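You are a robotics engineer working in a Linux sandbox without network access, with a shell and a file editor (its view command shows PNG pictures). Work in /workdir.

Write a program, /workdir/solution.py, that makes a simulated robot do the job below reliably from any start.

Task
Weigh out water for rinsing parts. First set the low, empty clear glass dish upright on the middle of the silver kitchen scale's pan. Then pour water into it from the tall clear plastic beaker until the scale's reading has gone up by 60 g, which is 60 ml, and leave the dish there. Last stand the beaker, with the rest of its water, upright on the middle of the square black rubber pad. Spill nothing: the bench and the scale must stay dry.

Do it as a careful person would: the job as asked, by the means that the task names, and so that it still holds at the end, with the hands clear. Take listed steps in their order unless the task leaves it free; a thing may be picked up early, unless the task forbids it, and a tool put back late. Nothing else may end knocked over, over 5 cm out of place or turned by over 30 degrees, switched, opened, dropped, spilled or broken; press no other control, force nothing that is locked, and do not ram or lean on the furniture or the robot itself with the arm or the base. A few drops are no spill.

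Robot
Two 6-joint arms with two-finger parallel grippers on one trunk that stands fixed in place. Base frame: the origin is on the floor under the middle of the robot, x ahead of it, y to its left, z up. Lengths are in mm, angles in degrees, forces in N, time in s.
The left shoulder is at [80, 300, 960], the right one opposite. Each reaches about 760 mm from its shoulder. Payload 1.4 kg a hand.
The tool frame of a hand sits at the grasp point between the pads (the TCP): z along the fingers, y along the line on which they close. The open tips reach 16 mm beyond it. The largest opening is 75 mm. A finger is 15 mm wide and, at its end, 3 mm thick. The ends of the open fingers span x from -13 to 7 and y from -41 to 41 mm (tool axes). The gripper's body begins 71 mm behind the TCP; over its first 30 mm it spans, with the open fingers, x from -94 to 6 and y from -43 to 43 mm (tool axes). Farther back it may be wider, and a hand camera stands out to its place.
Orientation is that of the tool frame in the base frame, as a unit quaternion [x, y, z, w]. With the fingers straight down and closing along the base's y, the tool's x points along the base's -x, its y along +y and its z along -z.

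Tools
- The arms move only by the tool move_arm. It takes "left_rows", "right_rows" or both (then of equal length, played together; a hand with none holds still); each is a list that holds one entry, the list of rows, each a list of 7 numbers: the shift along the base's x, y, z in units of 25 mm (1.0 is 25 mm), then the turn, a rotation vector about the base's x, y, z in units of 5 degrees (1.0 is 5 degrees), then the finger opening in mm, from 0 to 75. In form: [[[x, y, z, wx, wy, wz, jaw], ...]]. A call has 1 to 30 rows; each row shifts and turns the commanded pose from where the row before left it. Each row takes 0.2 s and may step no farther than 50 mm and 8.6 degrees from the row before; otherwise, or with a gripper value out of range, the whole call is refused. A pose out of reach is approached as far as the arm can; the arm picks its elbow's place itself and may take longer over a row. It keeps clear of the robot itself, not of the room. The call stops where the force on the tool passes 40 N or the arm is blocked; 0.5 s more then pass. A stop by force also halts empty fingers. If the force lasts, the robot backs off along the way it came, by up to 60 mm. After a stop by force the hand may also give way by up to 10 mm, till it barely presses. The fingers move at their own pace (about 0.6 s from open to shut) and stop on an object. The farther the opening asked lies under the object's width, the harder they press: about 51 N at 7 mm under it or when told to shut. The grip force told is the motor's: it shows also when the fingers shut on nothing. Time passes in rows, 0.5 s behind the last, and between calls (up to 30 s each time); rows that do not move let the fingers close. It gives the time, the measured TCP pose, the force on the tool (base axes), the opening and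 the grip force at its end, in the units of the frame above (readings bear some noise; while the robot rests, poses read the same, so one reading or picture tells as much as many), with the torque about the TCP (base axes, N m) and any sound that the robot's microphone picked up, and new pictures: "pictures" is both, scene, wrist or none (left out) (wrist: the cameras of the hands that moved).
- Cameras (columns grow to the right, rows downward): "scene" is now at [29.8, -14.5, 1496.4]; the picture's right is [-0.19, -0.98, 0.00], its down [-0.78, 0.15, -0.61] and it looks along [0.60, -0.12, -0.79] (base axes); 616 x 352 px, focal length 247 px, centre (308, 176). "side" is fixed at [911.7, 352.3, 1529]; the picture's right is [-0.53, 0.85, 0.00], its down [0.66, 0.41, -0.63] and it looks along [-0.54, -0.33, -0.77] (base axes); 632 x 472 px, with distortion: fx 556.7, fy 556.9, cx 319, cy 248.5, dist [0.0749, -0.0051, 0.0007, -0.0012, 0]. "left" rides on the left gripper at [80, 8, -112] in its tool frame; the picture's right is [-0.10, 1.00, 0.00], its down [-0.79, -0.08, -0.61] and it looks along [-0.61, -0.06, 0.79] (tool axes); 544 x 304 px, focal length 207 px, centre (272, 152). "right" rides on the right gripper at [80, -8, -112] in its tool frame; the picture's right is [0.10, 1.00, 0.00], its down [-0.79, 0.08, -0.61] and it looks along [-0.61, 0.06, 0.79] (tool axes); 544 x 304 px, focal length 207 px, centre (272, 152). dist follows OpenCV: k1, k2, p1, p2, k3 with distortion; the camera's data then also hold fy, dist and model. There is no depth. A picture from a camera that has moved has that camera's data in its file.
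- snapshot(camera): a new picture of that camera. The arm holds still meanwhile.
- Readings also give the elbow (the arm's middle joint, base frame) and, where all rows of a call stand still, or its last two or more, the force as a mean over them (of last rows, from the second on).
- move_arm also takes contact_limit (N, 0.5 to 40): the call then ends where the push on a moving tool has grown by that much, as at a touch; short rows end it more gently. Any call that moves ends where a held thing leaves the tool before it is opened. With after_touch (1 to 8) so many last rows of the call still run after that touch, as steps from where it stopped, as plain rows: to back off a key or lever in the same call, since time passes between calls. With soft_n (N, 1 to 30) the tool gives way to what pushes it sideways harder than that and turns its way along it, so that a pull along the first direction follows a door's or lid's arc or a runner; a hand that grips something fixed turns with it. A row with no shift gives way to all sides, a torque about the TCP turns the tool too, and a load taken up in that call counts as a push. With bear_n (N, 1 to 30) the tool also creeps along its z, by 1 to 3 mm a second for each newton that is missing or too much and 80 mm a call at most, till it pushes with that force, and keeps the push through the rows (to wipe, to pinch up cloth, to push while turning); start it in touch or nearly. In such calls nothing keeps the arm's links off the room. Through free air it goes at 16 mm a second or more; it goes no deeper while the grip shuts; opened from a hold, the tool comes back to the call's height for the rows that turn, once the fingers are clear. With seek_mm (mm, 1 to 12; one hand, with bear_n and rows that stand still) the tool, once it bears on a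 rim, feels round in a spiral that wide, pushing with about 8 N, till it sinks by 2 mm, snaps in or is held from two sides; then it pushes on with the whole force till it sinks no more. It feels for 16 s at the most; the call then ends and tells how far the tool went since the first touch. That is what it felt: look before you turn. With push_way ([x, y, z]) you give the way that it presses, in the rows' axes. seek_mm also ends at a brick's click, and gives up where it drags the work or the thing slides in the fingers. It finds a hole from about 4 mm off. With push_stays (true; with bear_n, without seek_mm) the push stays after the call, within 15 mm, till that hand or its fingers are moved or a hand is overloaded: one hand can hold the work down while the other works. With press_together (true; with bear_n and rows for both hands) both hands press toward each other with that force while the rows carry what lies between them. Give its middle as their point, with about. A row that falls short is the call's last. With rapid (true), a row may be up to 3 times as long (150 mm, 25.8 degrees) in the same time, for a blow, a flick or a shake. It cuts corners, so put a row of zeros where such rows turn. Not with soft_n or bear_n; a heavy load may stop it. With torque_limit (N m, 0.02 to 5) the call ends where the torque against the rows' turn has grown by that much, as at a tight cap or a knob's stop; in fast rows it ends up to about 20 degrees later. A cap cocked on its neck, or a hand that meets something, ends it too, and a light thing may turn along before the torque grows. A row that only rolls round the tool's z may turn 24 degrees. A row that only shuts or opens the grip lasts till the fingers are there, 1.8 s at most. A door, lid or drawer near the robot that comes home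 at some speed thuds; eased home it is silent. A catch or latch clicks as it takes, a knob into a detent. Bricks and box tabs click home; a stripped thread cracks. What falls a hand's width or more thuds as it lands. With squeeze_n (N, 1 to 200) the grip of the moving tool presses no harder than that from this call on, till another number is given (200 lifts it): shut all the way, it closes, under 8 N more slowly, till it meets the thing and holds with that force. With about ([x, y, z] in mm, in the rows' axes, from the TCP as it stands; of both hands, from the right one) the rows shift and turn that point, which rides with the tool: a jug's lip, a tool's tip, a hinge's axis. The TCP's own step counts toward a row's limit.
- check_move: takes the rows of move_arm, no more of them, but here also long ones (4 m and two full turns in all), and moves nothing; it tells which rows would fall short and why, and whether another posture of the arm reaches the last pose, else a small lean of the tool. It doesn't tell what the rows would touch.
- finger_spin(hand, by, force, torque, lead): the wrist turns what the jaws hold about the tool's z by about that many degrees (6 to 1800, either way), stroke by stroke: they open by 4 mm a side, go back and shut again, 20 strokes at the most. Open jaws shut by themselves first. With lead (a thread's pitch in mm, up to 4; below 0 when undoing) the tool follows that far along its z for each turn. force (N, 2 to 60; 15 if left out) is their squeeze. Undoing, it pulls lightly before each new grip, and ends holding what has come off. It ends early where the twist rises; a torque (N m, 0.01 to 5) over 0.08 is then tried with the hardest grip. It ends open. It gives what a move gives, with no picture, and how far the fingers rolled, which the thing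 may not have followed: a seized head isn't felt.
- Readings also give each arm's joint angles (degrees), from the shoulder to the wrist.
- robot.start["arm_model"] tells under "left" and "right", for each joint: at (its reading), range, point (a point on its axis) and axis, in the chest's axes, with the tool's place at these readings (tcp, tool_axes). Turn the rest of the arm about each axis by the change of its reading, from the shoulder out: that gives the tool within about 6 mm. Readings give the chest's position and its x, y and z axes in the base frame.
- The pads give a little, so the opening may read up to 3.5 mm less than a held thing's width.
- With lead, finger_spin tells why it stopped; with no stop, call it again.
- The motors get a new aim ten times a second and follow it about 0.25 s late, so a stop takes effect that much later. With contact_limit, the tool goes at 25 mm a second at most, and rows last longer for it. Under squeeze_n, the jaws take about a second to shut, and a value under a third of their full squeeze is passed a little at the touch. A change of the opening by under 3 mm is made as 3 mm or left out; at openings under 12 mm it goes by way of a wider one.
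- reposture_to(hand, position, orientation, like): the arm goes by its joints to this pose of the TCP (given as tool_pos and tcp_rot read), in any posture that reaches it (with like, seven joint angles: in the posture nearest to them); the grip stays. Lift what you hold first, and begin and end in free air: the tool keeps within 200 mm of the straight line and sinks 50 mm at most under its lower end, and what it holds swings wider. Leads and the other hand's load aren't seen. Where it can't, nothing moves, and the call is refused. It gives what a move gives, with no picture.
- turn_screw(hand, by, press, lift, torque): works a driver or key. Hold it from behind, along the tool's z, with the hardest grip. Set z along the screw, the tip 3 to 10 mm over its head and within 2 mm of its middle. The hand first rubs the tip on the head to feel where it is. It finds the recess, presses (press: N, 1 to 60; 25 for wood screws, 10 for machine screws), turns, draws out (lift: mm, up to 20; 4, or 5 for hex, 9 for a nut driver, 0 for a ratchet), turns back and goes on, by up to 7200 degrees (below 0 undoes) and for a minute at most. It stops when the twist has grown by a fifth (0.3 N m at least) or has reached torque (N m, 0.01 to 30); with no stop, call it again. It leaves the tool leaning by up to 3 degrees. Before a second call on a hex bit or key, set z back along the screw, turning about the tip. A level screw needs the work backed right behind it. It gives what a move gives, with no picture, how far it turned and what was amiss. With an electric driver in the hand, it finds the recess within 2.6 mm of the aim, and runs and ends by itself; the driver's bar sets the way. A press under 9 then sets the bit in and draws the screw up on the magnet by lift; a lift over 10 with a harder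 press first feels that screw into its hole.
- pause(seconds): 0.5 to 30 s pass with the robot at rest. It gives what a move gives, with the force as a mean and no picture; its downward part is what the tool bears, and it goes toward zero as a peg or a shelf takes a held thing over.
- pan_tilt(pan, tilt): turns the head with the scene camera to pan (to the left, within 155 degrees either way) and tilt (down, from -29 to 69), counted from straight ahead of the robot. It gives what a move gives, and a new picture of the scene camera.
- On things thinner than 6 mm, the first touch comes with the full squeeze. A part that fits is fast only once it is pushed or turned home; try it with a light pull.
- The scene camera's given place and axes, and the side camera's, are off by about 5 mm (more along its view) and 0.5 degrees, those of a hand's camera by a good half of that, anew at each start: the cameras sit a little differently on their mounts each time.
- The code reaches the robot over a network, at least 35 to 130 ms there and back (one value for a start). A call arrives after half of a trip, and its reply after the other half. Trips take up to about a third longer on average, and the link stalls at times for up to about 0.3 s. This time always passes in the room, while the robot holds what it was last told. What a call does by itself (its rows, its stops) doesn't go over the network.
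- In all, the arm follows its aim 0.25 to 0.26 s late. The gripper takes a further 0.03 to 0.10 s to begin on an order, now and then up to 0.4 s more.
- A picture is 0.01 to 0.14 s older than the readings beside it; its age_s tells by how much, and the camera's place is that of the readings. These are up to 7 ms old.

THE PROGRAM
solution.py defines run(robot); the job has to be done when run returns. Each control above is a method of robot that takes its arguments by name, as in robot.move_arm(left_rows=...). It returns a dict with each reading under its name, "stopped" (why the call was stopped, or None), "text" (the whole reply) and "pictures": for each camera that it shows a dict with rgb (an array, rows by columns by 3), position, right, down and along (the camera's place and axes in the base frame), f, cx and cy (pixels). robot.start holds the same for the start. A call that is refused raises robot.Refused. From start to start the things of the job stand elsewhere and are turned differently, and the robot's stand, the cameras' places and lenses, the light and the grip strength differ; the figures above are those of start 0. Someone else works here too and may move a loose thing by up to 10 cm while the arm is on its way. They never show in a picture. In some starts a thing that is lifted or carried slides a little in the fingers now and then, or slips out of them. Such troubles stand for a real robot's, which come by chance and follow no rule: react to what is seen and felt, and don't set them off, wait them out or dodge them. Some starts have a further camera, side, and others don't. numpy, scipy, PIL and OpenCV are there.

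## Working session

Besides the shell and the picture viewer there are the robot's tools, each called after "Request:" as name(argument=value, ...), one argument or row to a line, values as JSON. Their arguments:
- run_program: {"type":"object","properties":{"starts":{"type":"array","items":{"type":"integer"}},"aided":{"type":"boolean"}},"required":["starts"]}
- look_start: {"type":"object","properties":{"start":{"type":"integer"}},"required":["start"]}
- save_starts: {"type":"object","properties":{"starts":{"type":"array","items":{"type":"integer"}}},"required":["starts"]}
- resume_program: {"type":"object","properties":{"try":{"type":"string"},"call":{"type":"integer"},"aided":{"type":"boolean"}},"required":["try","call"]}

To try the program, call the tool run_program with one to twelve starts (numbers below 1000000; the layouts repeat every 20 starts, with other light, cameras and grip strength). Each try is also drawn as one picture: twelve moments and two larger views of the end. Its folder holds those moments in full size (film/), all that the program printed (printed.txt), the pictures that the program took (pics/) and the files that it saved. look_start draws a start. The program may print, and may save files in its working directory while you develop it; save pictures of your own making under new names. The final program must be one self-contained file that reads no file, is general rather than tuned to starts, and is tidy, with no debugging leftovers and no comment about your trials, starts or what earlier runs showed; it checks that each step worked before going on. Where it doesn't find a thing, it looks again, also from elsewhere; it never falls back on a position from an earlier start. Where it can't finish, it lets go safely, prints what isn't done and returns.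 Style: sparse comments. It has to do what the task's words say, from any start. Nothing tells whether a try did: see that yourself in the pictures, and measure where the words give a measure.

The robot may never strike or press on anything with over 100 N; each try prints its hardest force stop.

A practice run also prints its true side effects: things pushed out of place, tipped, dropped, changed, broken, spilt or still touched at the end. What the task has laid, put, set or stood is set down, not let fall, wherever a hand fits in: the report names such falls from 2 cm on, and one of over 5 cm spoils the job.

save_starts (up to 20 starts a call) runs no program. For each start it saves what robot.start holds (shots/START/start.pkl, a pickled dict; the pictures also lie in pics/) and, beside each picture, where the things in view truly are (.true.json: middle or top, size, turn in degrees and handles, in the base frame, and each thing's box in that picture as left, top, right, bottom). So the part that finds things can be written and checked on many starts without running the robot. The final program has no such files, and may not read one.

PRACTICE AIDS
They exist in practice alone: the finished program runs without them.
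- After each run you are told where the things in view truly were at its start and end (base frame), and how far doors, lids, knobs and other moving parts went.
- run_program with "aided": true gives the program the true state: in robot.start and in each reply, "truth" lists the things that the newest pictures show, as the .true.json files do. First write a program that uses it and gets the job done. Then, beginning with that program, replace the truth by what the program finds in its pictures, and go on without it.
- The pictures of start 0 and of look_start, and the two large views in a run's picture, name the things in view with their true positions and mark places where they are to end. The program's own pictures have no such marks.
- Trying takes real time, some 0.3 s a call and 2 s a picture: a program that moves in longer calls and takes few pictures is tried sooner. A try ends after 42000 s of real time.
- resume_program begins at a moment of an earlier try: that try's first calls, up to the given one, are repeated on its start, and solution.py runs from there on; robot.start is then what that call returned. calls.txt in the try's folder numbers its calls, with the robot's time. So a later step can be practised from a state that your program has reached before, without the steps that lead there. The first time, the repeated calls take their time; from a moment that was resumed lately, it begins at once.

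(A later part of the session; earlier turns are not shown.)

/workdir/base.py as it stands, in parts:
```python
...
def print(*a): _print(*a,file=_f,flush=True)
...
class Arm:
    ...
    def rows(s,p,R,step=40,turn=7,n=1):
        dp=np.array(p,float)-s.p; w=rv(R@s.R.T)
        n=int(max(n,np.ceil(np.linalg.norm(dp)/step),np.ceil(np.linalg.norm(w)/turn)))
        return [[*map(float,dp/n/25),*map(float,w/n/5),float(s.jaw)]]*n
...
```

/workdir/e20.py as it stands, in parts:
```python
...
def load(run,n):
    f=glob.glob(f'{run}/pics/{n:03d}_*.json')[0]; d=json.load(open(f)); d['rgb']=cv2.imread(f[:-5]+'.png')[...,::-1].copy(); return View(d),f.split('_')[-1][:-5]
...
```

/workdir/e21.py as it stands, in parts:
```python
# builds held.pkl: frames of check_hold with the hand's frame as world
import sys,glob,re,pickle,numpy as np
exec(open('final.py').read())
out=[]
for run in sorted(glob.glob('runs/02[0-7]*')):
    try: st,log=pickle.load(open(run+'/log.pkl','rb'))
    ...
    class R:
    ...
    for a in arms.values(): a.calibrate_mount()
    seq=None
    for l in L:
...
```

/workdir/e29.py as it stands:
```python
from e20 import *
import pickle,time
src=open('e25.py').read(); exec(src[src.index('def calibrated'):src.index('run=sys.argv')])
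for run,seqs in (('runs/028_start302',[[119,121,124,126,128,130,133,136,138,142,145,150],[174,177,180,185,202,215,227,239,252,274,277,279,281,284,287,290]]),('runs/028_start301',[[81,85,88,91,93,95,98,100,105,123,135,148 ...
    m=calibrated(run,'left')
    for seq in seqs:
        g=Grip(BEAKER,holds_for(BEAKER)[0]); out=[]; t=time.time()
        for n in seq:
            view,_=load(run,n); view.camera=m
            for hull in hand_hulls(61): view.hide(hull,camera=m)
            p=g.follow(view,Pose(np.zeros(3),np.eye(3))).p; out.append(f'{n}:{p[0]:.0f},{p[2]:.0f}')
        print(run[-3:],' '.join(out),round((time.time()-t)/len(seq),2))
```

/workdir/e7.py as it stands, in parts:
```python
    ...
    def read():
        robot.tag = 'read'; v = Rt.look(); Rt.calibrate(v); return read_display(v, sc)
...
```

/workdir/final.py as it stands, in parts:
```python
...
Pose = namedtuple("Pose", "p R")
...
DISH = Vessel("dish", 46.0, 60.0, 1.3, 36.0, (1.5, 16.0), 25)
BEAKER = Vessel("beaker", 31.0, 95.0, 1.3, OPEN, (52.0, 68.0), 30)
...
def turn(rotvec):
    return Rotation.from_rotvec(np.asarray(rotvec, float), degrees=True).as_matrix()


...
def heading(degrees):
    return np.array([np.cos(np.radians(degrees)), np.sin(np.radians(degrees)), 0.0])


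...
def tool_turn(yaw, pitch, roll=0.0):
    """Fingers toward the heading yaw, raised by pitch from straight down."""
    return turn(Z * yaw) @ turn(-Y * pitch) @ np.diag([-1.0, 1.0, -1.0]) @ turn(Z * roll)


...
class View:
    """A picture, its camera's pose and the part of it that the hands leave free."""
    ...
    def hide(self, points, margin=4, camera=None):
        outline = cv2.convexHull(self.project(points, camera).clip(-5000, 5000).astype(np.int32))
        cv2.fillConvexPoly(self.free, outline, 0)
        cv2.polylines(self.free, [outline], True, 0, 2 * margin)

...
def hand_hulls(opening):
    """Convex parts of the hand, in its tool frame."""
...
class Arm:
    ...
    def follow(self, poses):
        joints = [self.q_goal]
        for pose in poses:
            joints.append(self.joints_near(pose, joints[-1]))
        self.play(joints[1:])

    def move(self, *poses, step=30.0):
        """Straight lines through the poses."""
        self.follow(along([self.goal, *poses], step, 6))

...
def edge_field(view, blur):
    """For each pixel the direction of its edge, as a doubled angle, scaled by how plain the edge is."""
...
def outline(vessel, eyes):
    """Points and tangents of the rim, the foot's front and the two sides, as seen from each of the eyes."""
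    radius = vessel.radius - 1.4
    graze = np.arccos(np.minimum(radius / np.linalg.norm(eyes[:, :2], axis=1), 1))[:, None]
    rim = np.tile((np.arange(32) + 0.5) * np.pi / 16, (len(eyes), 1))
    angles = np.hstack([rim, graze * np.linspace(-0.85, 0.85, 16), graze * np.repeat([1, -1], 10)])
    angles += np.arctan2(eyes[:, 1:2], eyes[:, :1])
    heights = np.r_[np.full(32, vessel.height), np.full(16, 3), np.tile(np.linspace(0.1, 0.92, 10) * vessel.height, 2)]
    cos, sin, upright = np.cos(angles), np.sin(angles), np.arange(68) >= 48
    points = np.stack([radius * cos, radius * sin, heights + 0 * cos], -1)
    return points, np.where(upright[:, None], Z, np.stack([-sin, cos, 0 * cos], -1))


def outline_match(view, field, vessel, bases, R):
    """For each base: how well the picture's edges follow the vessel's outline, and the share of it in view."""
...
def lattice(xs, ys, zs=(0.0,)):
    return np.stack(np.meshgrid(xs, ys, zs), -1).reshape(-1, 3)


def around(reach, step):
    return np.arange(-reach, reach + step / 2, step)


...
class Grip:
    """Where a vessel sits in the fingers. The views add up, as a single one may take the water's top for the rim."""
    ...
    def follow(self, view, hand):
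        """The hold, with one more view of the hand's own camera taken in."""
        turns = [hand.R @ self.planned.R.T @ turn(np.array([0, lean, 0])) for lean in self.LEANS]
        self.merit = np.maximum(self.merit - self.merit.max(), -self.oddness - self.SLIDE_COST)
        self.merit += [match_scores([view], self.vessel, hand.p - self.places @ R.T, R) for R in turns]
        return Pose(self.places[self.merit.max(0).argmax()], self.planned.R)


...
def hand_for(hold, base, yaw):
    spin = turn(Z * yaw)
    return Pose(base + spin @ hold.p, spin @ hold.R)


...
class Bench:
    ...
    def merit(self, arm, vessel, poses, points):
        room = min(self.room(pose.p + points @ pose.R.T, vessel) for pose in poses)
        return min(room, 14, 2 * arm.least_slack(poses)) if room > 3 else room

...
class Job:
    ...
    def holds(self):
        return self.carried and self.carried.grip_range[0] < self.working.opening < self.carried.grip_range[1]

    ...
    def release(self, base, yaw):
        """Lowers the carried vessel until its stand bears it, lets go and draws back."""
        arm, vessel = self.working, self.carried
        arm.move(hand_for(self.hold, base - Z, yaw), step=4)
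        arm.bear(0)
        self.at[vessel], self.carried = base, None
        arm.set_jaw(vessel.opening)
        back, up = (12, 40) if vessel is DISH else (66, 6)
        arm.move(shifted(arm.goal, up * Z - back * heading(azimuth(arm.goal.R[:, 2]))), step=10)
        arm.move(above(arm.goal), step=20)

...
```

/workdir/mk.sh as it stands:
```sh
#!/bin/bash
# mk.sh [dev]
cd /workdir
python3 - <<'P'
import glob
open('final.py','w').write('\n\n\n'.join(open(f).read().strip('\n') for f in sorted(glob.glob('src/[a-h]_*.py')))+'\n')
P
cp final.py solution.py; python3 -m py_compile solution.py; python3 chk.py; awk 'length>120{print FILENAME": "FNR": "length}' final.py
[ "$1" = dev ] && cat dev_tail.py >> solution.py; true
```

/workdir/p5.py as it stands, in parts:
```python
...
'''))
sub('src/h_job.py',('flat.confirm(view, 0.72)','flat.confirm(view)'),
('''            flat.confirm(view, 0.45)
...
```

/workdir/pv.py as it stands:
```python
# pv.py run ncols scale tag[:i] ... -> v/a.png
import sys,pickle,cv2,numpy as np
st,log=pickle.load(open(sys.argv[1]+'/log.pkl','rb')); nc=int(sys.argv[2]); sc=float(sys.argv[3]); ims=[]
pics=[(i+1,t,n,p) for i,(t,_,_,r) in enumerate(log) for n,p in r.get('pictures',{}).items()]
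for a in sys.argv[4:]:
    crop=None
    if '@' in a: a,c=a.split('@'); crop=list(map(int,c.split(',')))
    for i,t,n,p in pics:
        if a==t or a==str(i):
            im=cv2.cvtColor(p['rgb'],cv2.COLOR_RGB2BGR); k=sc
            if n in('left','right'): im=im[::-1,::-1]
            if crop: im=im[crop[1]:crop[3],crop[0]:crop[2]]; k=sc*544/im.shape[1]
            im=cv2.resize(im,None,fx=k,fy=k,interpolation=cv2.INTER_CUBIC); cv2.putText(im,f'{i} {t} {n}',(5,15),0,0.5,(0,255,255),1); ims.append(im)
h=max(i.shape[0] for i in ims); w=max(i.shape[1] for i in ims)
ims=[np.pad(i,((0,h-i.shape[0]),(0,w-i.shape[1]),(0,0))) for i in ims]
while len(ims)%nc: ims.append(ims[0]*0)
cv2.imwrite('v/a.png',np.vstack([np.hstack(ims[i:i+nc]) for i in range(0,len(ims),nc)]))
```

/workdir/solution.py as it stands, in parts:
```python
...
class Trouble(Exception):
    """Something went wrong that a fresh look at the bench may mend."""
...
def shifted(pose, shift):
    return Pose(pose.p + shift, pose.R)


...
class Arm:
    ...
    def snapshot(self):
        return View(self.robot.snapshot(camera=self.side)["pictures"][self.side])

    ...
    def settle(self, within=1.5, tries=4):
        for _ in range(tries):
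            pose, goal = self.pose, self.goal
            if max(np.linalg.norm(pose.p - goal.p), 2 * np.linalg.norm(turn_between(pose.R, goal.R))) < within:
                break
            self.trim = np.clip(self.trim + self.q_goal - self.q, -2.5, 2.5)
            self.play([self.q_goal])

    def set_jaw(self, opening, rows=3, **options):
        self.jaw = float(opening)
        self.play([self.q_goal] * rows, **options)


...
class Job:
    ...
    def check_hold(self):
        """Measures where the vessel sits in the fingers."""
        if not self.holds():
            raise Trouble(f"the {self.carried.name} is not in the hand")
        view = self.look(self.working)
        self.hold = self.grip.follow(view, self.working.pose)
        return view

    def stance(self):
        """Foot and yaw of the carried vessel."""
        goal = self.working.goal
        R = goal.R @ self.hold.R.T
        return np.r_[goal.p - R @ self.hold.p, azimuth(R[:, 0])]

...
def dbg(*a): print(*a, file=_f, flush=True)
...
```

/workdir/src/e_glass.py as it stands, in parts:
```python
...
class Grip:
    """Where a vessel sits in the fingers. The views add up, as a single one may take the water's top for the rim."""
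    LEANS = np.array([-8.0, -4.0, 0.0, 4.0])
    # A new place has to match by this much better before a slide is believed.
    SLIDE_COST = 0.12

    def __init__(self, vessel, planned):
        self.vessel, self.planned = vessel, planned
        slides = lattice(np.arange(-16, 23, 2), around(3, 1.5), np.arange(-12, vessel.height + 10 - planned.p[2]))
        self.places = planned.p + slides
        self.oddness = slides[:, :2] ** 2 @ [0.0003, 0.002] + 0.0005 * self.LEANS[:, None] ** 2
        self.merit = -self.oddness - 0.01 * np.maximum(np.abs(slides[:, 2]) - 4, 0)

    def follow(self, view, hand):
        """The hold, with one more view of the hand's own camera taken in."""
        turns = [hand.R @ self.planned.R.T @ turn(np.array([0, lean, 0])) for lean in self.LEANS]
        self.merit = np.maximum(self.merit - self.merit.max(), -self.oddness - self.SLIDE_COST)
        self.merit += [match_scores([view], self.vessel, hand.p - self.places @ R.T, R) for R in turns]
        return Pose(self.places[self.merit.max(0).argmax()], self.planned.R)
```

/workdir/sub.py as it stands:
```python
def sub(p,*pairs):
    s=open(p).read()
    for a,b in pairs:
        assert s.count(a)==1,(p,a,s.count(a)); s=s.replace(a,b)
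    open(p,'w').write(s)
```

```bash
cd /workdir && sed -i "s#runs/02\[0-7\]\*#runs/02[3-9]*#" e21.py && python3 - <<'P'
from sub import sub
sub('e21.py',("seq=None","seq=None; spot=None"),
("        m=re.match(r'(dish|beaker) (\\d+) held","        m=re.match(r'(dish|beaker) \\d+ spot \\S+ \\[(.*?)\\] err \\[(.*?)\\]',l)\n        if m and seq and not seq['frames']: seq['spot_err']=np.array(m[3].split(),float)\n        m=re.match(r'(dish|beaker) (\\d+) held"),
("(\\d+)',l)\n        if m:\n            seq=dict(","(\\d+) (\\S+)',l)\n        if m:\n            seq=dict(yaw=float(m[5]),"))
P
python3 e21.py && cat > e31.py <<'P'
import sys,pickle,numpy as np
src=open('final.py').read()
exec(src.replace("radius = vessel.radius - 1.4","radius = vessel.radius - PAR[0]").replace("np.full(32, vessel.height), np.full(16, 3)","np.full(32, vessel.height + PAR[2]), np.full(16, PAR[1])"))
seqs=pickle.load(open('held.pkl','rb'))
for v in (BEAKER,DISH):
  data=[]
  for s in seqs:
    if s['vessel']!=v.name or 'spot_err' not in s: continue
    f=s['frames'][0]; h=heading(s['yaw']); d=f['err']-s['spot_err']
    tx=f['est'][0]+d@h; tz=f['est'][2]+f['err'][2]
    planned=Pose(s['p'],tool_turn(0,s['pitch'])); m=Pose(*s['mount']); views=[]
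    for g in s['frames'][:3]:
        if abs(g['est'][2]-f['est'][2])>6 or g['tilt']>2: break
        view=View(g['pic']); view.camera=m
        for hull in hand_hulls(g['w']): view.hide(hull,camera=m)
        views.append((view,edge_field(view,0.7)))
    if views: data.append((planned,views,tx,tz))
  print(v.name,len(data),'true x',np.mean([d[2] for d in data]).round(1),np.std([d[2] for d in data]).round(1))
  for PAR in [(1.4,3,0),(0.8,3,0),(2,3,0),(2.6,3,0),(1.4,1,0),(1.4,5,0),(2,5,0),(2,4,0),(0.8,1,0),(2.6,5,0)]:
    out=[]
    for planned,views,tx,tz in data:
        sl=lattice(around(14,1),around(1.5,1.5),around(9,1)); holds=planned.p+sl; R=planned.R.T
        sc=np.mean([(lambda a:a[0]/np.maximum(a[1],0.7))(outline_match(w,fl,v,-holds@R.T,R)) for w,fl in views],0); b=sc.argmax()
        out.append((sc[b],holds[b,0]-tx,holds[b,2]-tz))
    o=np.array(out); print('  ',PAR,'score %.3f'%o[:,0].mean(),'dx %.1f +- %.1f'%(o[:,1].mean(),o[:,1].std()),'dz %.1f +- %.1f'%(o[:,2].mean(),o[:,2].std()))
P
python3 e31.py
```

```text
90 970 970
beaker 48 true x -1.8 1.1
   (1.4, 3, 0) score 0.492 dx -2.7 +- 1.2 dz -0.1 +- 0.9
   (0.8, 3, 0) score 0.459 dx -2.5 +- 1.3 dz -0.4 +- 1.0
   (2, 3, 0) score 0.521 dx -2.4 +- 1.2 dz 0.1 +- 1.0
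   (2.6, 3, 0) score 0.520 dx -2.1 +- 1.4 dz 0.4 +- 1.1
   (1.4, 1, 0) score 0.512 dx -5.4 +- 1.3 dz -1.2 +- 1.0
   (1.4, 5, 0) score 0.461 dx 0.2 +- 2.1 dz 0.9 +- 1.4
   (2, 5, 0) score 0.496 dx 0.5 +- 1.4 dz 1.2 +- 1.1
   (2, 4, 0) score 0.507 dx -1.3 +- 2.0 dz 0.5 +- 1.4
   (0.8, 1, 0) score 0.496 dx -5.5 +- 1.4 dz -1.5 +- 0.9
   (2.6, 5, 0) score 0.521 dx 0.7 +- 1.5 dz 1.3 +- 1.0
dish 41 true x 1.2 3.9
   (1.4, 3, 0) score 0.623 dx -1.6 +- 3.3 dz -0.4 +- 1.3
   (0.8, 3, 0) score 0.628 dx -2.5 +- 3.0 dz -0.4 +- 1.2
   (2, 3, 0) score 0.616 dx -0.6 +- 3.0 dz -0.3 +- 1.4
   (2.6, 3, 0) score 0.605 dx 0.1 +- 3.0 dz -0.3 +- 1.4
   (1.4, 1, 0) score 0.615 dx -2.4 +- 3.0 dz -0.5 +- 1.4
   (1.4, 5, 0) score 0.606 dx 0.1 +- 2.9 dz 0.2 +- 1.1
   (2, 5, 0) score 0.602 dx 0.8 +- 2.7 dz 0.2 +- 1.1
   (2, 4, 0) score 0.613 dx -0.1 +- 3.0 dz -0.0 +- 1.1
   (0.8, 1, 0) score 0.620 dx -3.6 +- 3.0 dz -0.6 +- 1.4
   (2.6, 5, 0) score 0.598 dx 1.7 +- 2.9 dz 0.1 +- 1.0
```

```bash
cd /workdir && cat > e32.py <<'P'
import os; os.environ['OMP_NUM_THREADS']='1'; os.environ['OPENBLAS_NUM_THREADS']='1'
import sys,pickle,numpy as np
exec(open('final.py').read()); cv2.setNumThreads(1)
Grip.LEANS=np.arange(-16.,5,4)
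seqs=[s for s in pickle.load(open('held.pkl','rb')) if s['vessel']=='beaker' and any('dose' in f['tag'] for f in s['frames'])][int(sys.argv[1])::2]
for s in seqs:
    planned=Pose(s['p'],tool_turn(0,s['pitch'])); m=Pose(*s['mount']); g=Grip(BEAKER,planned); out=[]
    for f in s['frames']:
        view=View(f['pic']); view.camera=m
        for hull in hand_hulls(f['w']): view.hide(hull,camera=m)
        p=g.follow(view,Pose(np.zeros(3),np.eye(3))).p; lean=g.LEANS[g.merit.max(1).argmax()]
        out.append((p[0],p[2],lean,f['tilt'],f['est'][2]+f['err'][2],'dose' in f['tag']))
    o=np.array(out); u=o[o[:,5]==0]
    print(s['run'][5:],'lean/true',' '.join(f'{-a:.0f}/{b:.0f}' for a,b in u[-5:,2:4]),'| x',o[-5:,0].astype(int),'zerr',np.abs(u[:,1]-u[:,4]).max().round(),flush=True)
P
python3 e32.py 0 > o0.txt & python3 e32.py 1 > o1.txt; wait; cat o0.txt o1.txt
```

```text
023_start133 lean/true 4/1 -0/1 -0/1 -0/1 4/1 | x [-4 -6 -6 -6 -8] zerr 5.0
023_start140 lean/true 4/1 4/1 4/1 4/0 4/0 | x [ -6  -6  -6 -10 -10] zerr 4.0
023_start142 lean/true 4/1 4/0 4/0 4/0 4/0 | x [-6 -6 -6 -6 -6] zerr 2.0
023_start144 lean/true 4/3 8/4 4/3 4/3 4/3 | x [-4 -6 -2 -2 -2] zerr 4.0
023_start146 lean/true 4/1 4/1 -0/1 -0/1 -0/0 | x [-4 -4 -6 -6 -6] zerr 4.0
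025_start208 lean/true 4/0 4/1 4/1 -0/0 -0/0 | x [-4 -4 -4 -4 -4] zerr 4.0
026_start208 lean/true 4/1 4/0 4/0 -0/0 -0/0 | x [-6 -6 -6 -6 -6] zerr 8.0
026_start220 lean/true 12/6 4/6 4/6 4/6 4/6 | x [-10  -8  -8  -8  -8] zerr 4.0
026_start224 lean/true 4/1 4/1 4/1 4/1 4/1 | x [-10 -10 -10 -10 -10] zerr 5.0
026_start228 lean/true 12/8 12/8 12/8 12/8 12/8 | x [ -4  -4  -4 -10  -4] zerr 6.0
026_start235 lean/true 4/0 4/1 4/1 4/1 4/1 | x [-2 -2 -2 -2 -6] zerr 4.0
027_start208 lean/true 4/0 4/0 4/0 -0/0 -0/0 | x [-6 -6 -6 -6 -6] zerr 7.0
027_start222 lean/true 4/4 4/4 4/4 8/6 8/6 | x [-2 -2 -2 -2 -2] zerr 4.0
027_start226 lean/true 4/1 4/1 4/1 -0/1 4/0 | x [-4 -4 -4 -4 -8] zerr 5.0
029_start301 lean/true 16/13 16/13 16/13 16/12 16/12 | x [0 0 0 0 0] zerr 4.0
029_start309 lean/true 8/4 8/7 8/8 8/8 8/8 | x [-2 -2 -2 -2 -4] zerr 6.0
029_start311 lean/true 4/1 4/1 4/1 -0/1 -0/0 | x [-4 -4 -4 -4 -4] zerr 5.0
023_start139 lean/true 16/13 16/13 16/13 16/11 16/11 | x [-8 -8 -8 -8 -8] zerr 4.0
023_start141 lean/true -0/1 -0/0 -0/1 -0/1 -0/0 | x [-4 -4 -4 -4 -4] zerr 4.0
023_start143 lean/true 4/2 4/2 4/1 4/0 4/1 | x [ -4  -4  -4  -8 -10] zerr 5.0
023_start145 lean/true 4/4 8/7 8/10 12/9 8/9 | x [-2 -4  0 -2  0] zerr 4.0
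023_start147 lean/true 8/7 8/7 8/8 8/9 12/9 | x [ -8  -8  -8  -6 -10] zerr 4.0
025_start215 lean/true 4/0 4/1 4/1 4/1 4/0 | x [ -4  -4  -4 -10 -10] zerr 5.0
026_start215 lean/true 4/1 4/1 4/1 -0/1 -0/0 | x [-6 -6 -6 -6 -6] zerr 6.0
026_start223 lean/true 8/7 8/6 8/9 8/8 8/8 | x [-6 -4 -6 -4 -4] zerr 6.0
026_start225 lean/true 4/5 4/5 -0/4 4/4 4/3 | x [-2 -2  0 -2 -2] zerr 4.0
026_start229 lean/true 4/3 4/4 8/6 8/6 8/5 | x [-2 -2 -6 -6 -6] zerr 5.0
026_start236 lean/true 4/1 4/1 4/0 4/0 4/0 | x [ -4  -4  -4  -4 -10] zerr 4.0
027_start221 lean/true 4/1 4/1 4/1 4/1 4/1 | x [-6 -6 -6 -6 -6] zerr 3.0
027_start223 lean/true -0/2 4/3 4/3 4/2 4/2 | x [ -6  -8 -12 -12 -12] zerr 4.0
027_start237 lean/true 4/1 4/1 4/0 4/0 4/0 | x [-6 -6 -6 -6 -6] zerr 6.0
029_start302 lean/true 16/13 16/13 12/12 12/12 12/12 | x [-6 -6 -2 -2 -2] zerr 4.0
029_start310 lean/true -4/1 -4/1 -4/1 -4/1 -4/1 | x [-2 -2 -2 -2 -2] zerr 5.0
029_start312 lean/true 12/12 12/7 8/8 8/8 8/7 | x [-2 -2 -6 -6 -6] zerr 4.0
```

```bash
cd /workdir && python3 - <<'P'
from sub import sub
sub('src/e_glass.py',
("    LEANS = np.array([-8.0, -4.0, 0.0, 4.0])\n","    LEANS = np.arange(-4.0, 17.0, 4.0)\n"),
("self.vessel, self.planned = vessel, planned","self.vessel, self.planned, self.swing = vessel, planned, 0.0"),
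("turn(np.array([0, lean, 0]))","turn(np.array([0, -lean, 0]))"),
("0.0005 * self.LEANS[:, None] ** 2","0.0003 * self.LEANS[:, None] ** 2"),
('''"""The hold, with one more view of the hand's own camera taken in."""''','''"""The hold, with one more view taken in. Also notes how far the foot has swung away from the hand."""'''),
("""        return Pose(self.places[self.merit.max(0).argmax()], self.planned.R)
""","""        lean, place = self.LEANS[self.merit.max(1).argmax()], self.places[self.merit.max(0).argmax()]
        self.swing = place[2] * np.sin(np.radians(max(lean - 4, 0)))
        return Pose(place, self.planned.R)
"""))
sub('src/h_job.py',("arm.move(hand_for(self.hold, base - Z, yaw), step=4)","arm.move(hand_for(self.hold, base - Z - self.grip.swing * heading(yaw), yaw), step=4)"))
P
./mk.sh dev; python3 e29.py; cat > e33.py <<'P'
import os; os.environ['OMP_NUM_THREADS']='1'; os.environ['OPENBLAS_NUM_THREADS']='1'
import sys,pickle,numpy as np
exec(open('final.py').read()); cv2.setNumThreads(1)
for s in pickle.load(open('held.pkl','rb'))[int(sys.argv[1])::2]:
    v=DISH if s['vessel']=='dish' else BEAKER
    planned=Pose(s['p'],tool_turn(0,s['pitch'])); m=Pose(*s['mount']); g=Grip(v,planned); out=[]
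    for f in s['frames']:
        view=View(f['pic']); view.camera=m
        for hull in hand_hulls(f['w']): view.hide(hull,camera=m)
        p=g.follow(view,Pose(np.zeros(3),np.eye(3))).p
        out.append((p[0],p[2],g.swing,f['tilt'],f['est'][2]+f['err'][2],'dose' in f['tag']))
    o=np.array(out); u=o[o[:,5]==0]; ze=u[:,1]-u[:,4]
    if np.abs(ze).max()>7 or abs(u[-1,2]-u[-1,1]*np.sin(np.radians(u[-1,3])))>4: print(s['run'][5:],v.name,'swing/tilt',u[-1,2].round(),u[-1,3],'zerr',ze.round().astype(int),flush=True)
P
python3 e33.py 0 > o0.txt & python3 e33.py 1 > o1.txt; wait; cat o0.txt o1.txt
```

```text
undefined set() attrs set()
unused [] []
302 119:-4,46 121:-10,47 124:-10,47 126:-10,47 128:-10,47 130:-4,50 133:-6,50 136:-6,50 138:-6,50 142:-6,50 145:-6,50 150:-6,61 0.57
302 174:-2,53 177:-2,53 180:-4,54 185:-6,55 202:-6,55 215:0,55 227:0,55 239:0,55 252:0,55 274:-2,55 277:-8,54 279:-8,54 281:-8,54 284:-8,54 287:-8,54 290:-8,54 0.66
301 81:8,50 85:8,50 88:10,50 91:6,50 93:6,50 95:6,50 98:6,50 100:10,50 105:10,50 123:14,51 135:14,51 148:14,51 161:14,51 174:14,51 197:14,51 199:14,51 201:14,51 203:14,51 206:14,51 208:14,51 212:14,51 0.58
301 235:-4,52 238:-2,73 240:-2,73 242:-12,104 0.5
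309 118:-6,54 121:-10,89 124:8,96 0.49
309 161:-8,51 164:-8,51 168:-14,90 170:-14,90 0.58
309 204:-10,52 206:-8,76 209:-10,74 211:-10,74 213:-10,74 215:-10,74 217:-10,74 221:-10,74 225:-10,74 231:-10,74 233:-4,79 235:-10,79 0.56
023_start139 beaker swing/tilt 0.0 3.0 zerr [ 0 -3  0  1]
025_start215 dish swing/tilt 0.0 1.0 zerr [-8 -3  0  1  2]
026_start208 beaker swing/tilt 0.0 0.0 zerr [-1 -3  0  0  1  4  5  8  5  4  3  4  3  0  0]
026_start220 beaker swing/tilt 0.0 6.0 zerr [ 1 -2 -4 -2  0  0  0  2  2  2  2  0 -2 -2 -2 -2]
027_start222 beaker swing/tilt 0.0 3.0 zerr [ 2  0 -3 -4 -3 -3]
023_start133 beaker swing/tilt 0.0 0.0 zerr [  1   2 -40]
023_start139 beaker swing/tilt 0.0 4.0 zerr [ 1 -1 -1  1 -3 -2 -3 -2]
023_start142 dish swing/tilt 3.0 2.0 zerr [-1 -6 -6 -7 -9]
026_start223 beaker swing/tilt 4.0 8.0 zerr [ 0 -1 -1  1  0  0  3  6  4  0  1]
```

```bash
cd /workdir && ./mk.sh dev && cat >> solution.py <<'P'

_carry = Job.carry; _once = []
def _staged(j, stops, while_firm=False):
    if j.carried is BEAKER and not _once:
        _once.append(1); arm = j.working; s = j.stance(); side = heading(s[3] + 90)
        arm.weight = 0; arm.set_jaw(75); g = arm.goal
        arm.move(shifted(g, 70 * Z), step=8); arm.set_jaw(30)
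        arm.move(shifted(g, 70 * Z + 29 * side), shifted(g, 42 * Z + 29 * side), step=6); arm.settle()
        arm.set_jaw(0, rows=6); dbg('PINCH', arm.opening); j.check_hold.__func__; arm.snapshot()
        raise Trouble('staged')
    return _carry(j, stops, while_firm)
Job.carry = _staged
P
```

```text
undefined set() attrs set()
unused [] []
```

Request:
run_program(
  starts=[301,313],
  aided=true,
)

```text
start 301: the program ran to its end; ended at 363 s after 245 calls; force stops 0; side effects: none; picture: runs/030_start301/film.png
truly, at the start (base frame, mm): glass rinsing dish middle [623.0, -22.0, 790.0], turned 177.0 degrees; kitchen scale pan top [588.0, 130.0, 778.0], turned -90.0 degrees; plastic water beaker middle [428.0, -225.0, 808.0], turned -150.0 degrees; black rubber pad middle [460.0, -50.0, 760.0], turned 180.0 degrees; steel parts dish middle [540.0, 370.0, 781.0], turned 180.0 degrees; kitchen scale tare button middle [484.0, 75.0, 779.0], slid to -0.0 (shut 0.0, open 2.0); kitchen scale middle [570.0, 130.0, 769.0], turned -90.0 degrees
truly, at the end (base frame, mm): glass rinsing dish middle [593.0, 129.0, 808.0], turned -173.0 degrees; kitchen scale pan top [588.0, 130.0, 778.0], turned -90.0 degrees; plastic water beaker middle [463.0, -52.0, 809.0], turned -123.0 degrees; black rubber pad middle [460.0, -50.0, 760.0], turned 180.0 degrees; kitchen scale tare button middle [484.0, 75.0, 779.0], slid to -0.0 (shut 0.0, open 2.0); kitchen scale middle [570.0, 130.0, 769.0], turned -90.0 degrees; salmon soldering mat middle [475.0, -398.0, 761.0], turned 180.0 degrees; blue repaired board middle [500.0, -460.0, 764.0], turned -168.0 degrees; red precision screwdriver middle [647.0, -425.0, 819.0], turned 180.0 degrees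; blue precision screwdriver middle [647.0, -453.0, 819.0], turned 180.0 degrees; yellow precision screwdriver middle [647.0, -481.0, 819.0], turned 180.0 degrees; yellow oil bottle middle [534.0, -618.0, 786.0], turned 180.0 degrees; black driver stand middle [645.0, -450.0, 781.0], turned 180.0 degrees; blue soldering iron middle [755.0, 48.0, 794.0], turned 180.0 degrees; glue bottle cap middle [631.0, -595.0, 824.0], turned 180.0 degrees; white flux paste tub middle [574.0, -602.0, 769.0], turned 152.0 degrees
truly, parts that move: kitchen scale tare button slides from 0 (shut) to 2 (open) mm: -0 at the start, -0 to -0 on the way, -0 at the end; shallow bench drawer slides from 0 (shut) to 340 (open) mm: 0 at the start, 0 to 0 on the way, 0 at the end; soldering heat knob turns from 0 (shut) to 90 (open) degrees: 0 at the start, 0 to 0 on the way, 0 at the end; top bench drawer slides from 0 (shut) to 340 (open) mm: 0 at the start, 0 to 0 on the way, 0 at the end; desk fan speed dial turns from 0 (shut) to 120 (open) degrees: 0 at the start, 0 to 0 on the way, 0 at the end; desk fan vanes turns from 0 (shut) to 180 (open) degrees: -0 at the start, -0 to -0 on the way, -0 at the end; middle bench drawer slides from 0 (shut) to 340 (open) mm: 0 at the start, 0 to 0 on the way, 0 at the end
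Looking again, since the left arm stopped: out of reach.
Looking again, since staged.
Done: the reading went up by 61 g.

start 313: the program ran to its end; ended at 453 s after 324 calls; force stops 0; side effects: none; picture: runs/030_start313/film.png
truly, at the start (base frame, mm): glass rinsing dish middle [681.0, -126.0, 790.0], turned -89.0 degrees; kitchen scale pan top [638.0, 80.0, 778.0], turned -90.0 degrees; plastic water beaker middle [571.0, -247.0, 808.0], turned -106.0 degrees; black rubber pad middle [510.0, -100.0, 760.0], turned 180.0 degrees; steel parts dish middle [590.0, 320.0, 781.0], turned 180.0 degrees; kitchen scale tare button middle [534.0, 25.0, 779.0], slid to -0.0 (shut 0.0, open 2.0); masking tape middle [570.0, 550.0, 772.0], turned 180.0 degrees
truly, at the end (base frame, mm): glass rinsing dish middle [642.0, 78.0, 808.0], turned -75.0 degrees; kitchen scale pan top [638.0, 80.0, 778.0], turned -90.0 degrees; plastic water beaker middle [510.0, -99.0, 809.0], turned -68.0 degrees; black rubber pad middle [510.0, -100.0, 760.0], turned 180.0 degrees; kitchen scale tare button middle [534.0, 25.0, 779.0], slid to -0.0 (shut 0.0, open 2.0); kitchen scale middle [620.0, 80.0, 769.0], turned -90.0 degrees; salmon soldering mat middle [525.0, -448.0, 761.0], turned 180.0 degrees; black memory chip middle [502.0, -504.0, 763.0], turned -149.0 degrees; square processor chip middle [480.0, -525.0, 763.0], turned -172.0 degrees; blue repaired board middle [550.0, -510.0, 764.0], turned -168.0 degrees; cut shield lid middle [590.0, -500.0, 763.0], turned -103.0 degrees; red precision screwdriver middle [697.0, -475.0, 819.0], turned 180.0 degrees; steel parts dish middle [590.0, 320.0, 781.0], turned 180.0 degrees; blue precision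 screwdriver middle [697.0, -503.0, 819.0], turned 180.0 degrees; top bench drawer middle [629.0, 121.0, 646.0], slid to 0.0 (shut 0.0, open 340.0); blue soldering iron middle [805.0, -2.0, 794.0], turned 180.0 degrees
truly, parts that move: kitchen scale tare button slides from 0 (shut) to 2 (open) mm: -0 at the start, -0 to -0 on the way, -0 at the end; top bench drawer slides from 0 (shut) to 340 (open) mm: 0 at the start, 0 to 0 on the way, 0 at the end; soldering heat knob turns from 0 (shut) to 90 (open) degrees: 0 at the start, 0 to 0 on the way, 0 at the end; curing start key slides from 0 (shut) to 2 (open) mm: -0 at the start, -0 to -0 on the way, -0 at the end; middle bench drawer slides from 0 (shut) to 340 (open) mm: 0 at the start, 0 to 0 on the way, 0 at the end; desk fan speed dial turns from 0 (shut) to 120 (open) degrees: 0 at the start, 0 to 0 on the way, 0 at the end; desk fan vanes turns from 0 (shut) to 180 (open) degrees: -0 at the start, -0 to -0 on the way, -0 at the end; shallow bench drawer slides from 0 (shut) to 340 (open) mm: 0 at the start, 0 to 0 on the way, 0 at the end
Looking again, since the left arm stopped: out of reach.
Looking again, since staged.
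Done: the reading went up by 62 g.
```

```bash
cd /workdir; python3 sm.py runs/030_*; for r in 301 313; do grep -n -B4 -A4 "   !" runs/030_start$r/dbg.txt | cut -c1-330 | head -24; grep PINCH runs/030_start$r/dbg.txt; done
```

```text
== 030_start301 | take dish l 14.0; SLIDE dish@37 52>60; HELDERR@37 [ 3.6 -3.4 14.6]; HELDERR@39 [ 4.3 -2.9 16.1]; HELDERR@41 [ 2.8 -0.9 17. ]; SLIDE dish@46 59>69;  ! 49 None ["left hand out of reach, approached as far as the arm can: row 1 (row 1: the arm can't take that p; TROUBLE 50 the left arm stopped: out of reach; take beaker l 13.8; NONE beaker spot@73 0.34; TROUBLE 73 the beaker is not where it was; take beaker l 13.8; TROUBLE 92 staged; take beaker l 13.8; OFF BY beaker [ 3.5 -1.4 0. ]; OFF BY dish [ 5.6 -2.3 0. ]; OFF BY beaker [ 3. -0.9 0. ]; UNDONE [] | pulses 0 0 5 34 51 57 60 61 | min {'sure': 0.57, 'spot': 0.34, 'held': 0.22}
== 030_start313 | take dish r 13.8; HELDERR@33 [-2.1  2.6  6.6]; OFF BY dish [8. 5. 0.]; take dish l 14.0;  ! 79 None ["left hand out of reach, approached as far as the arm can: row 1 (row 1: the arm can't take that p; TROUBLE 80 the left arm stopped: out of reach; take beaker r 13.4; TROUBLE 115 staged; take beaker r 13.4; take beaker l 14.0; SLIDE beaker@188 51>41; SLIDE beaker@192 41>51; OFF BY beaker [-5. 9.6 0. ]; take beaker l 14.0; OFF BY beaker [-1.5 2.5 0. ]; OFF BY dish [ 3.6 -3.1 0. ]; OFF BY beaker [1. 1.6 0. ]; UNDONE [] | pulses 0 0 6 36 49 58 62 62 | min {'sure': 0.68, 'spot': 0.43, 'held': 0.25}
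10-dish 37 held 0.41 0 [-4. 42. 60.] w 2.2 off [ 1.8 -3.   6.3] [608.2  54.2 794.6] err [ 3.6 -3.4 14.6] tilt 5
11-dish 39 held 0.39 0 [-4. 42. 61.] w 2.2 off [ 0.7 -3.1  0.2] [600.7  56.9 795.1] err [ 4.3 -2.9 16.1] tilt 5
12-dish 41 held 0.39 0 [-4. 42. 59.] w 2.2 off [ 0.6 -2.7  0.2] [582.9 133.3 798. ] err [ 2.8 -0.9 17. ] tilt 4
13-dish 46 held 0.42 0 [ 2. 42. 69.] w 2.2 off [0.3 0.8 0.4] [578.  138.6 780.7] err [-3.3  2.6  2.7] tilt 0
14:   ! 49 None ["left hand out of reach, approached as far as the arm can: row 1 (row 1: the arm can't take that pose from this posture; short by 0.0 mm and 4.0 degrees)"]
15-TROUBLE 50 the left arm stopped: out of reach
16-beaker 62 sure 0.63 [ 422.5 -220.5  760. ] err [ 0.7 -1.8 -0.5] tilt 0
17-dish 65 sure 0.57 [586. 136. 778.] err [-0.4  0.5  0. ] tilt 0
18-take beaker left 13.8 [ 0.  0. 53.] 62 -63
PINCH 7.0
21-dish 67 held 0.43 0 [ 0.  43.5 48. ] w 5.7 off [-1.8  0.9 -2.7] [638.2  86.5 779.7] err [-0.6 -2.4  0.7] tilt 1
22-dish 70 held 0.40 0 [-2. 42. 51.] w 5.7 off [ 3.1 -2.   6.6] [645.8  84.4 799.3] err [ 1.9 -2.4  0.3] tilt 1
23-dish 73 held 0.38 0 [ 4.  40.5 51. ] w 5.7 off [-1.   0.9 -1.2] [628.5  83.1 794.7] err [-2.3  4.3 -0.3] tilt 1
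24-dish 76 held 0.38 0 [ 2.  40.5 50. ] w 5.7 off [-0.7  0.  -0.2] [636.   78.3 790.8] err [-1.8  0.5 -0.2] tilt 1
25:   ! 79 None ["left hand out of reach, approached as far as the arm can: row 1 (row 1: the arm can't take that pose from this posture; short by 0.0 mm and 3.0 degrees)"]
26-TROUBLE 80 the left arm stopped: out of reach
27-beaker 92 sure 0.70 [ 562.5 -246.5  760. ] err [-3.9  0.9 -0.5] tilt 0
28-dish 95 sure 0.68 [633.5  78.5 778. ] err [-2.9  0.8  0. ] tilt 0
29-take beaker right 13.4 [ 0.  0. 53.] 62 6
PINCH 6.5
```

```bash
cd /workdir && head -14 runs/030_start301/dbg.txt | cut -c1-150; sed -n 12,24p runs/030_start313/dbg.txt | cut -c1-150; python3 - <<'P'
import pickle,numpy as np
np.set_printoptions(precision=2,suppress=True,linewidth=200)
for r,n in (('301',49),('313',79)):
    st,log=pickle.load(open(f'runs/030_start{r}/log.pkl','rb'))
    for i in range(n-4,n+1):
        t,name,kw,rep=log[i]; rows=kw.get('left_rows',[[]])[0]
        print(i+1,name,len(rows),np.array(rows[:1]),rep['left_joint angles'],rep['left_tool_pos'],rep['left_gripper_width'])
    print([j['range'] for j in st['arm_model']['left']['joints']] if isinstance(st['arm_model']['left'],dict) and 'joints' in st['arm_model']['left'] else st['arm_model']['left'])
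P
python3 pv.py runs/030_start301 3 0.95 30 32 34 37 41 46
```

```text
beaker 14 sure 0.67 [ 423. -221.  760.] err [ 1.2 -2.  -0.5] tilt 0
dish 16 sure 0.77 [617.5 -17.  760. ] err [-0.1 -1.2  0. ] tilt 0
take dish left 14.0 [ 0.  43.5 52. ] 50 -30
dish 19 spot 0.65 [617.9 -14.5 760. ] err [0.4 1.3 0. ] tilt 0
dish 22 spot 0.62 [618.6 -14.5 760. ] err [-0.1  1.8  0. ] tilt 0
dish 26 spot 0.64 [616.6 -14.5 760. ] err [-2.1  1.8  0. ] tilt 0
dish 29 spot 0.73 [622.5 -18.  760. ] err [ 3.9 -1.7  0. ] tilt 0
dish 31 held 0.35 0 [-2.  43.5 51. ] w 5.1 off [ 1.1 -0.2  1.1] [618.7 -16.  762. ] err [ 2.2 -1.7  1. ] tilt 1
dish 34 held 0.38 0 [ 2. 42. 52.] w 5.1 off [ 0.4 -0.1  2.4] [615.7 -12.8 797.2] err [-0.8 -0.5  2.2] tilt 1
dish 37 held 0.41 0 [-4. 42. 60.] w 2.2 off [ 1.8 -3.   6.3] [608.2  54.2 794.6] err [ 3.6 -3.4 14.6] tilt 5
dish 39 held 0.39 0 [-4. 42. 61.] w 2.2 off [ 0.7 -3.1  0.2] [600.7  56.9 795.1] err [ 4.3 -2.9 16.1] tilt 5
dish 41 held 0.39 0 [-4. 42. 59.] w 2.2 off [ 0.6 -2.7  0.2] [582.9 133.3 798. ] err [ 2.8 -0.9 17. ] tilt 4
dish 46 held 0.42 0 [ 2. 42. 69.] w 2.2 off [0.3 0.8 0.4] [578.  138.6 780.7] err [-3.3  2.6  2.7] tilt 0
   ! 49 None ["left hand out of reach, approached as far as the arm can: row 1 (row 1: the arm can't take that pose from this posture; short by 0.0 mm
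dish 42 held 0.42 0 [ 0. 45. 52.] w 5.7 off [1.6 1.6 0.4] [635.8  80.8 796.7] err [2.5 1.5 0.7] tilt 2
dish 48 held 0.41 0 [10.  40.5 47. ] w 5.7 off [2.6 0.8 2.9] [625.5  77.2 797.6] err [-7.1 -3.4  5.6] tilt 2
dish 56 spot 0.72 [641.   85.3 778. ] err [0. 0. 0.] tilt 0
OFF BY dish [8. 5. 0.]
take dish left 14.0 [ 0.  43.5 52. ] 50 -20
dish 58 spot 0.74 [640.  86. 778.] err [-1.   0.5  0. ] tilt 0
dish 61 spot 0.66 [638.2  86.8 778. ] err [-4.   2.5  0. ] tilt 0
dish 63 spot 0.67 [639.9  85.1 778. ] err [-2.5  1.   0. ] tilt 0
dish 65 spot 0.72 [639.7  85.9 778. ] err [-3.  2.  0.] tilt 0
dish 67 held 0.43 0 [ 0.  43.5 48. ] w 5.7 off [-1.8  0.9 -2.7] [638.2  86.5 779.7] err [-0.6 -2.4  0.7] tilt 1
dish 70 held 0.40 0 [-2. 42. 51.] w 5.7 off [ 3.1 -2.   6.6] [645.8  84.4 799.3] err [ 1.9 -2.4  0.3] tilt 1
dish 73 held 0.38 0 [ 4.  40.5 51. ] w 5.7 off [-1.   0.9 -1.2] [628.5  83.1 794.7] err [-2.3  4.3 -0.3] tilt 1
dish 76 held 0.38 0 [ 2.  40.5 50. ] w 5.7 off [-0.7  0.  -0.2] [636.   78.3 790.8] err [-1.8  0.5 -0.2] tilt 1Traceback (most recent call last):
  File "<stdin>", line 7, in <module>
KeyError: 'left_joint angles'
```

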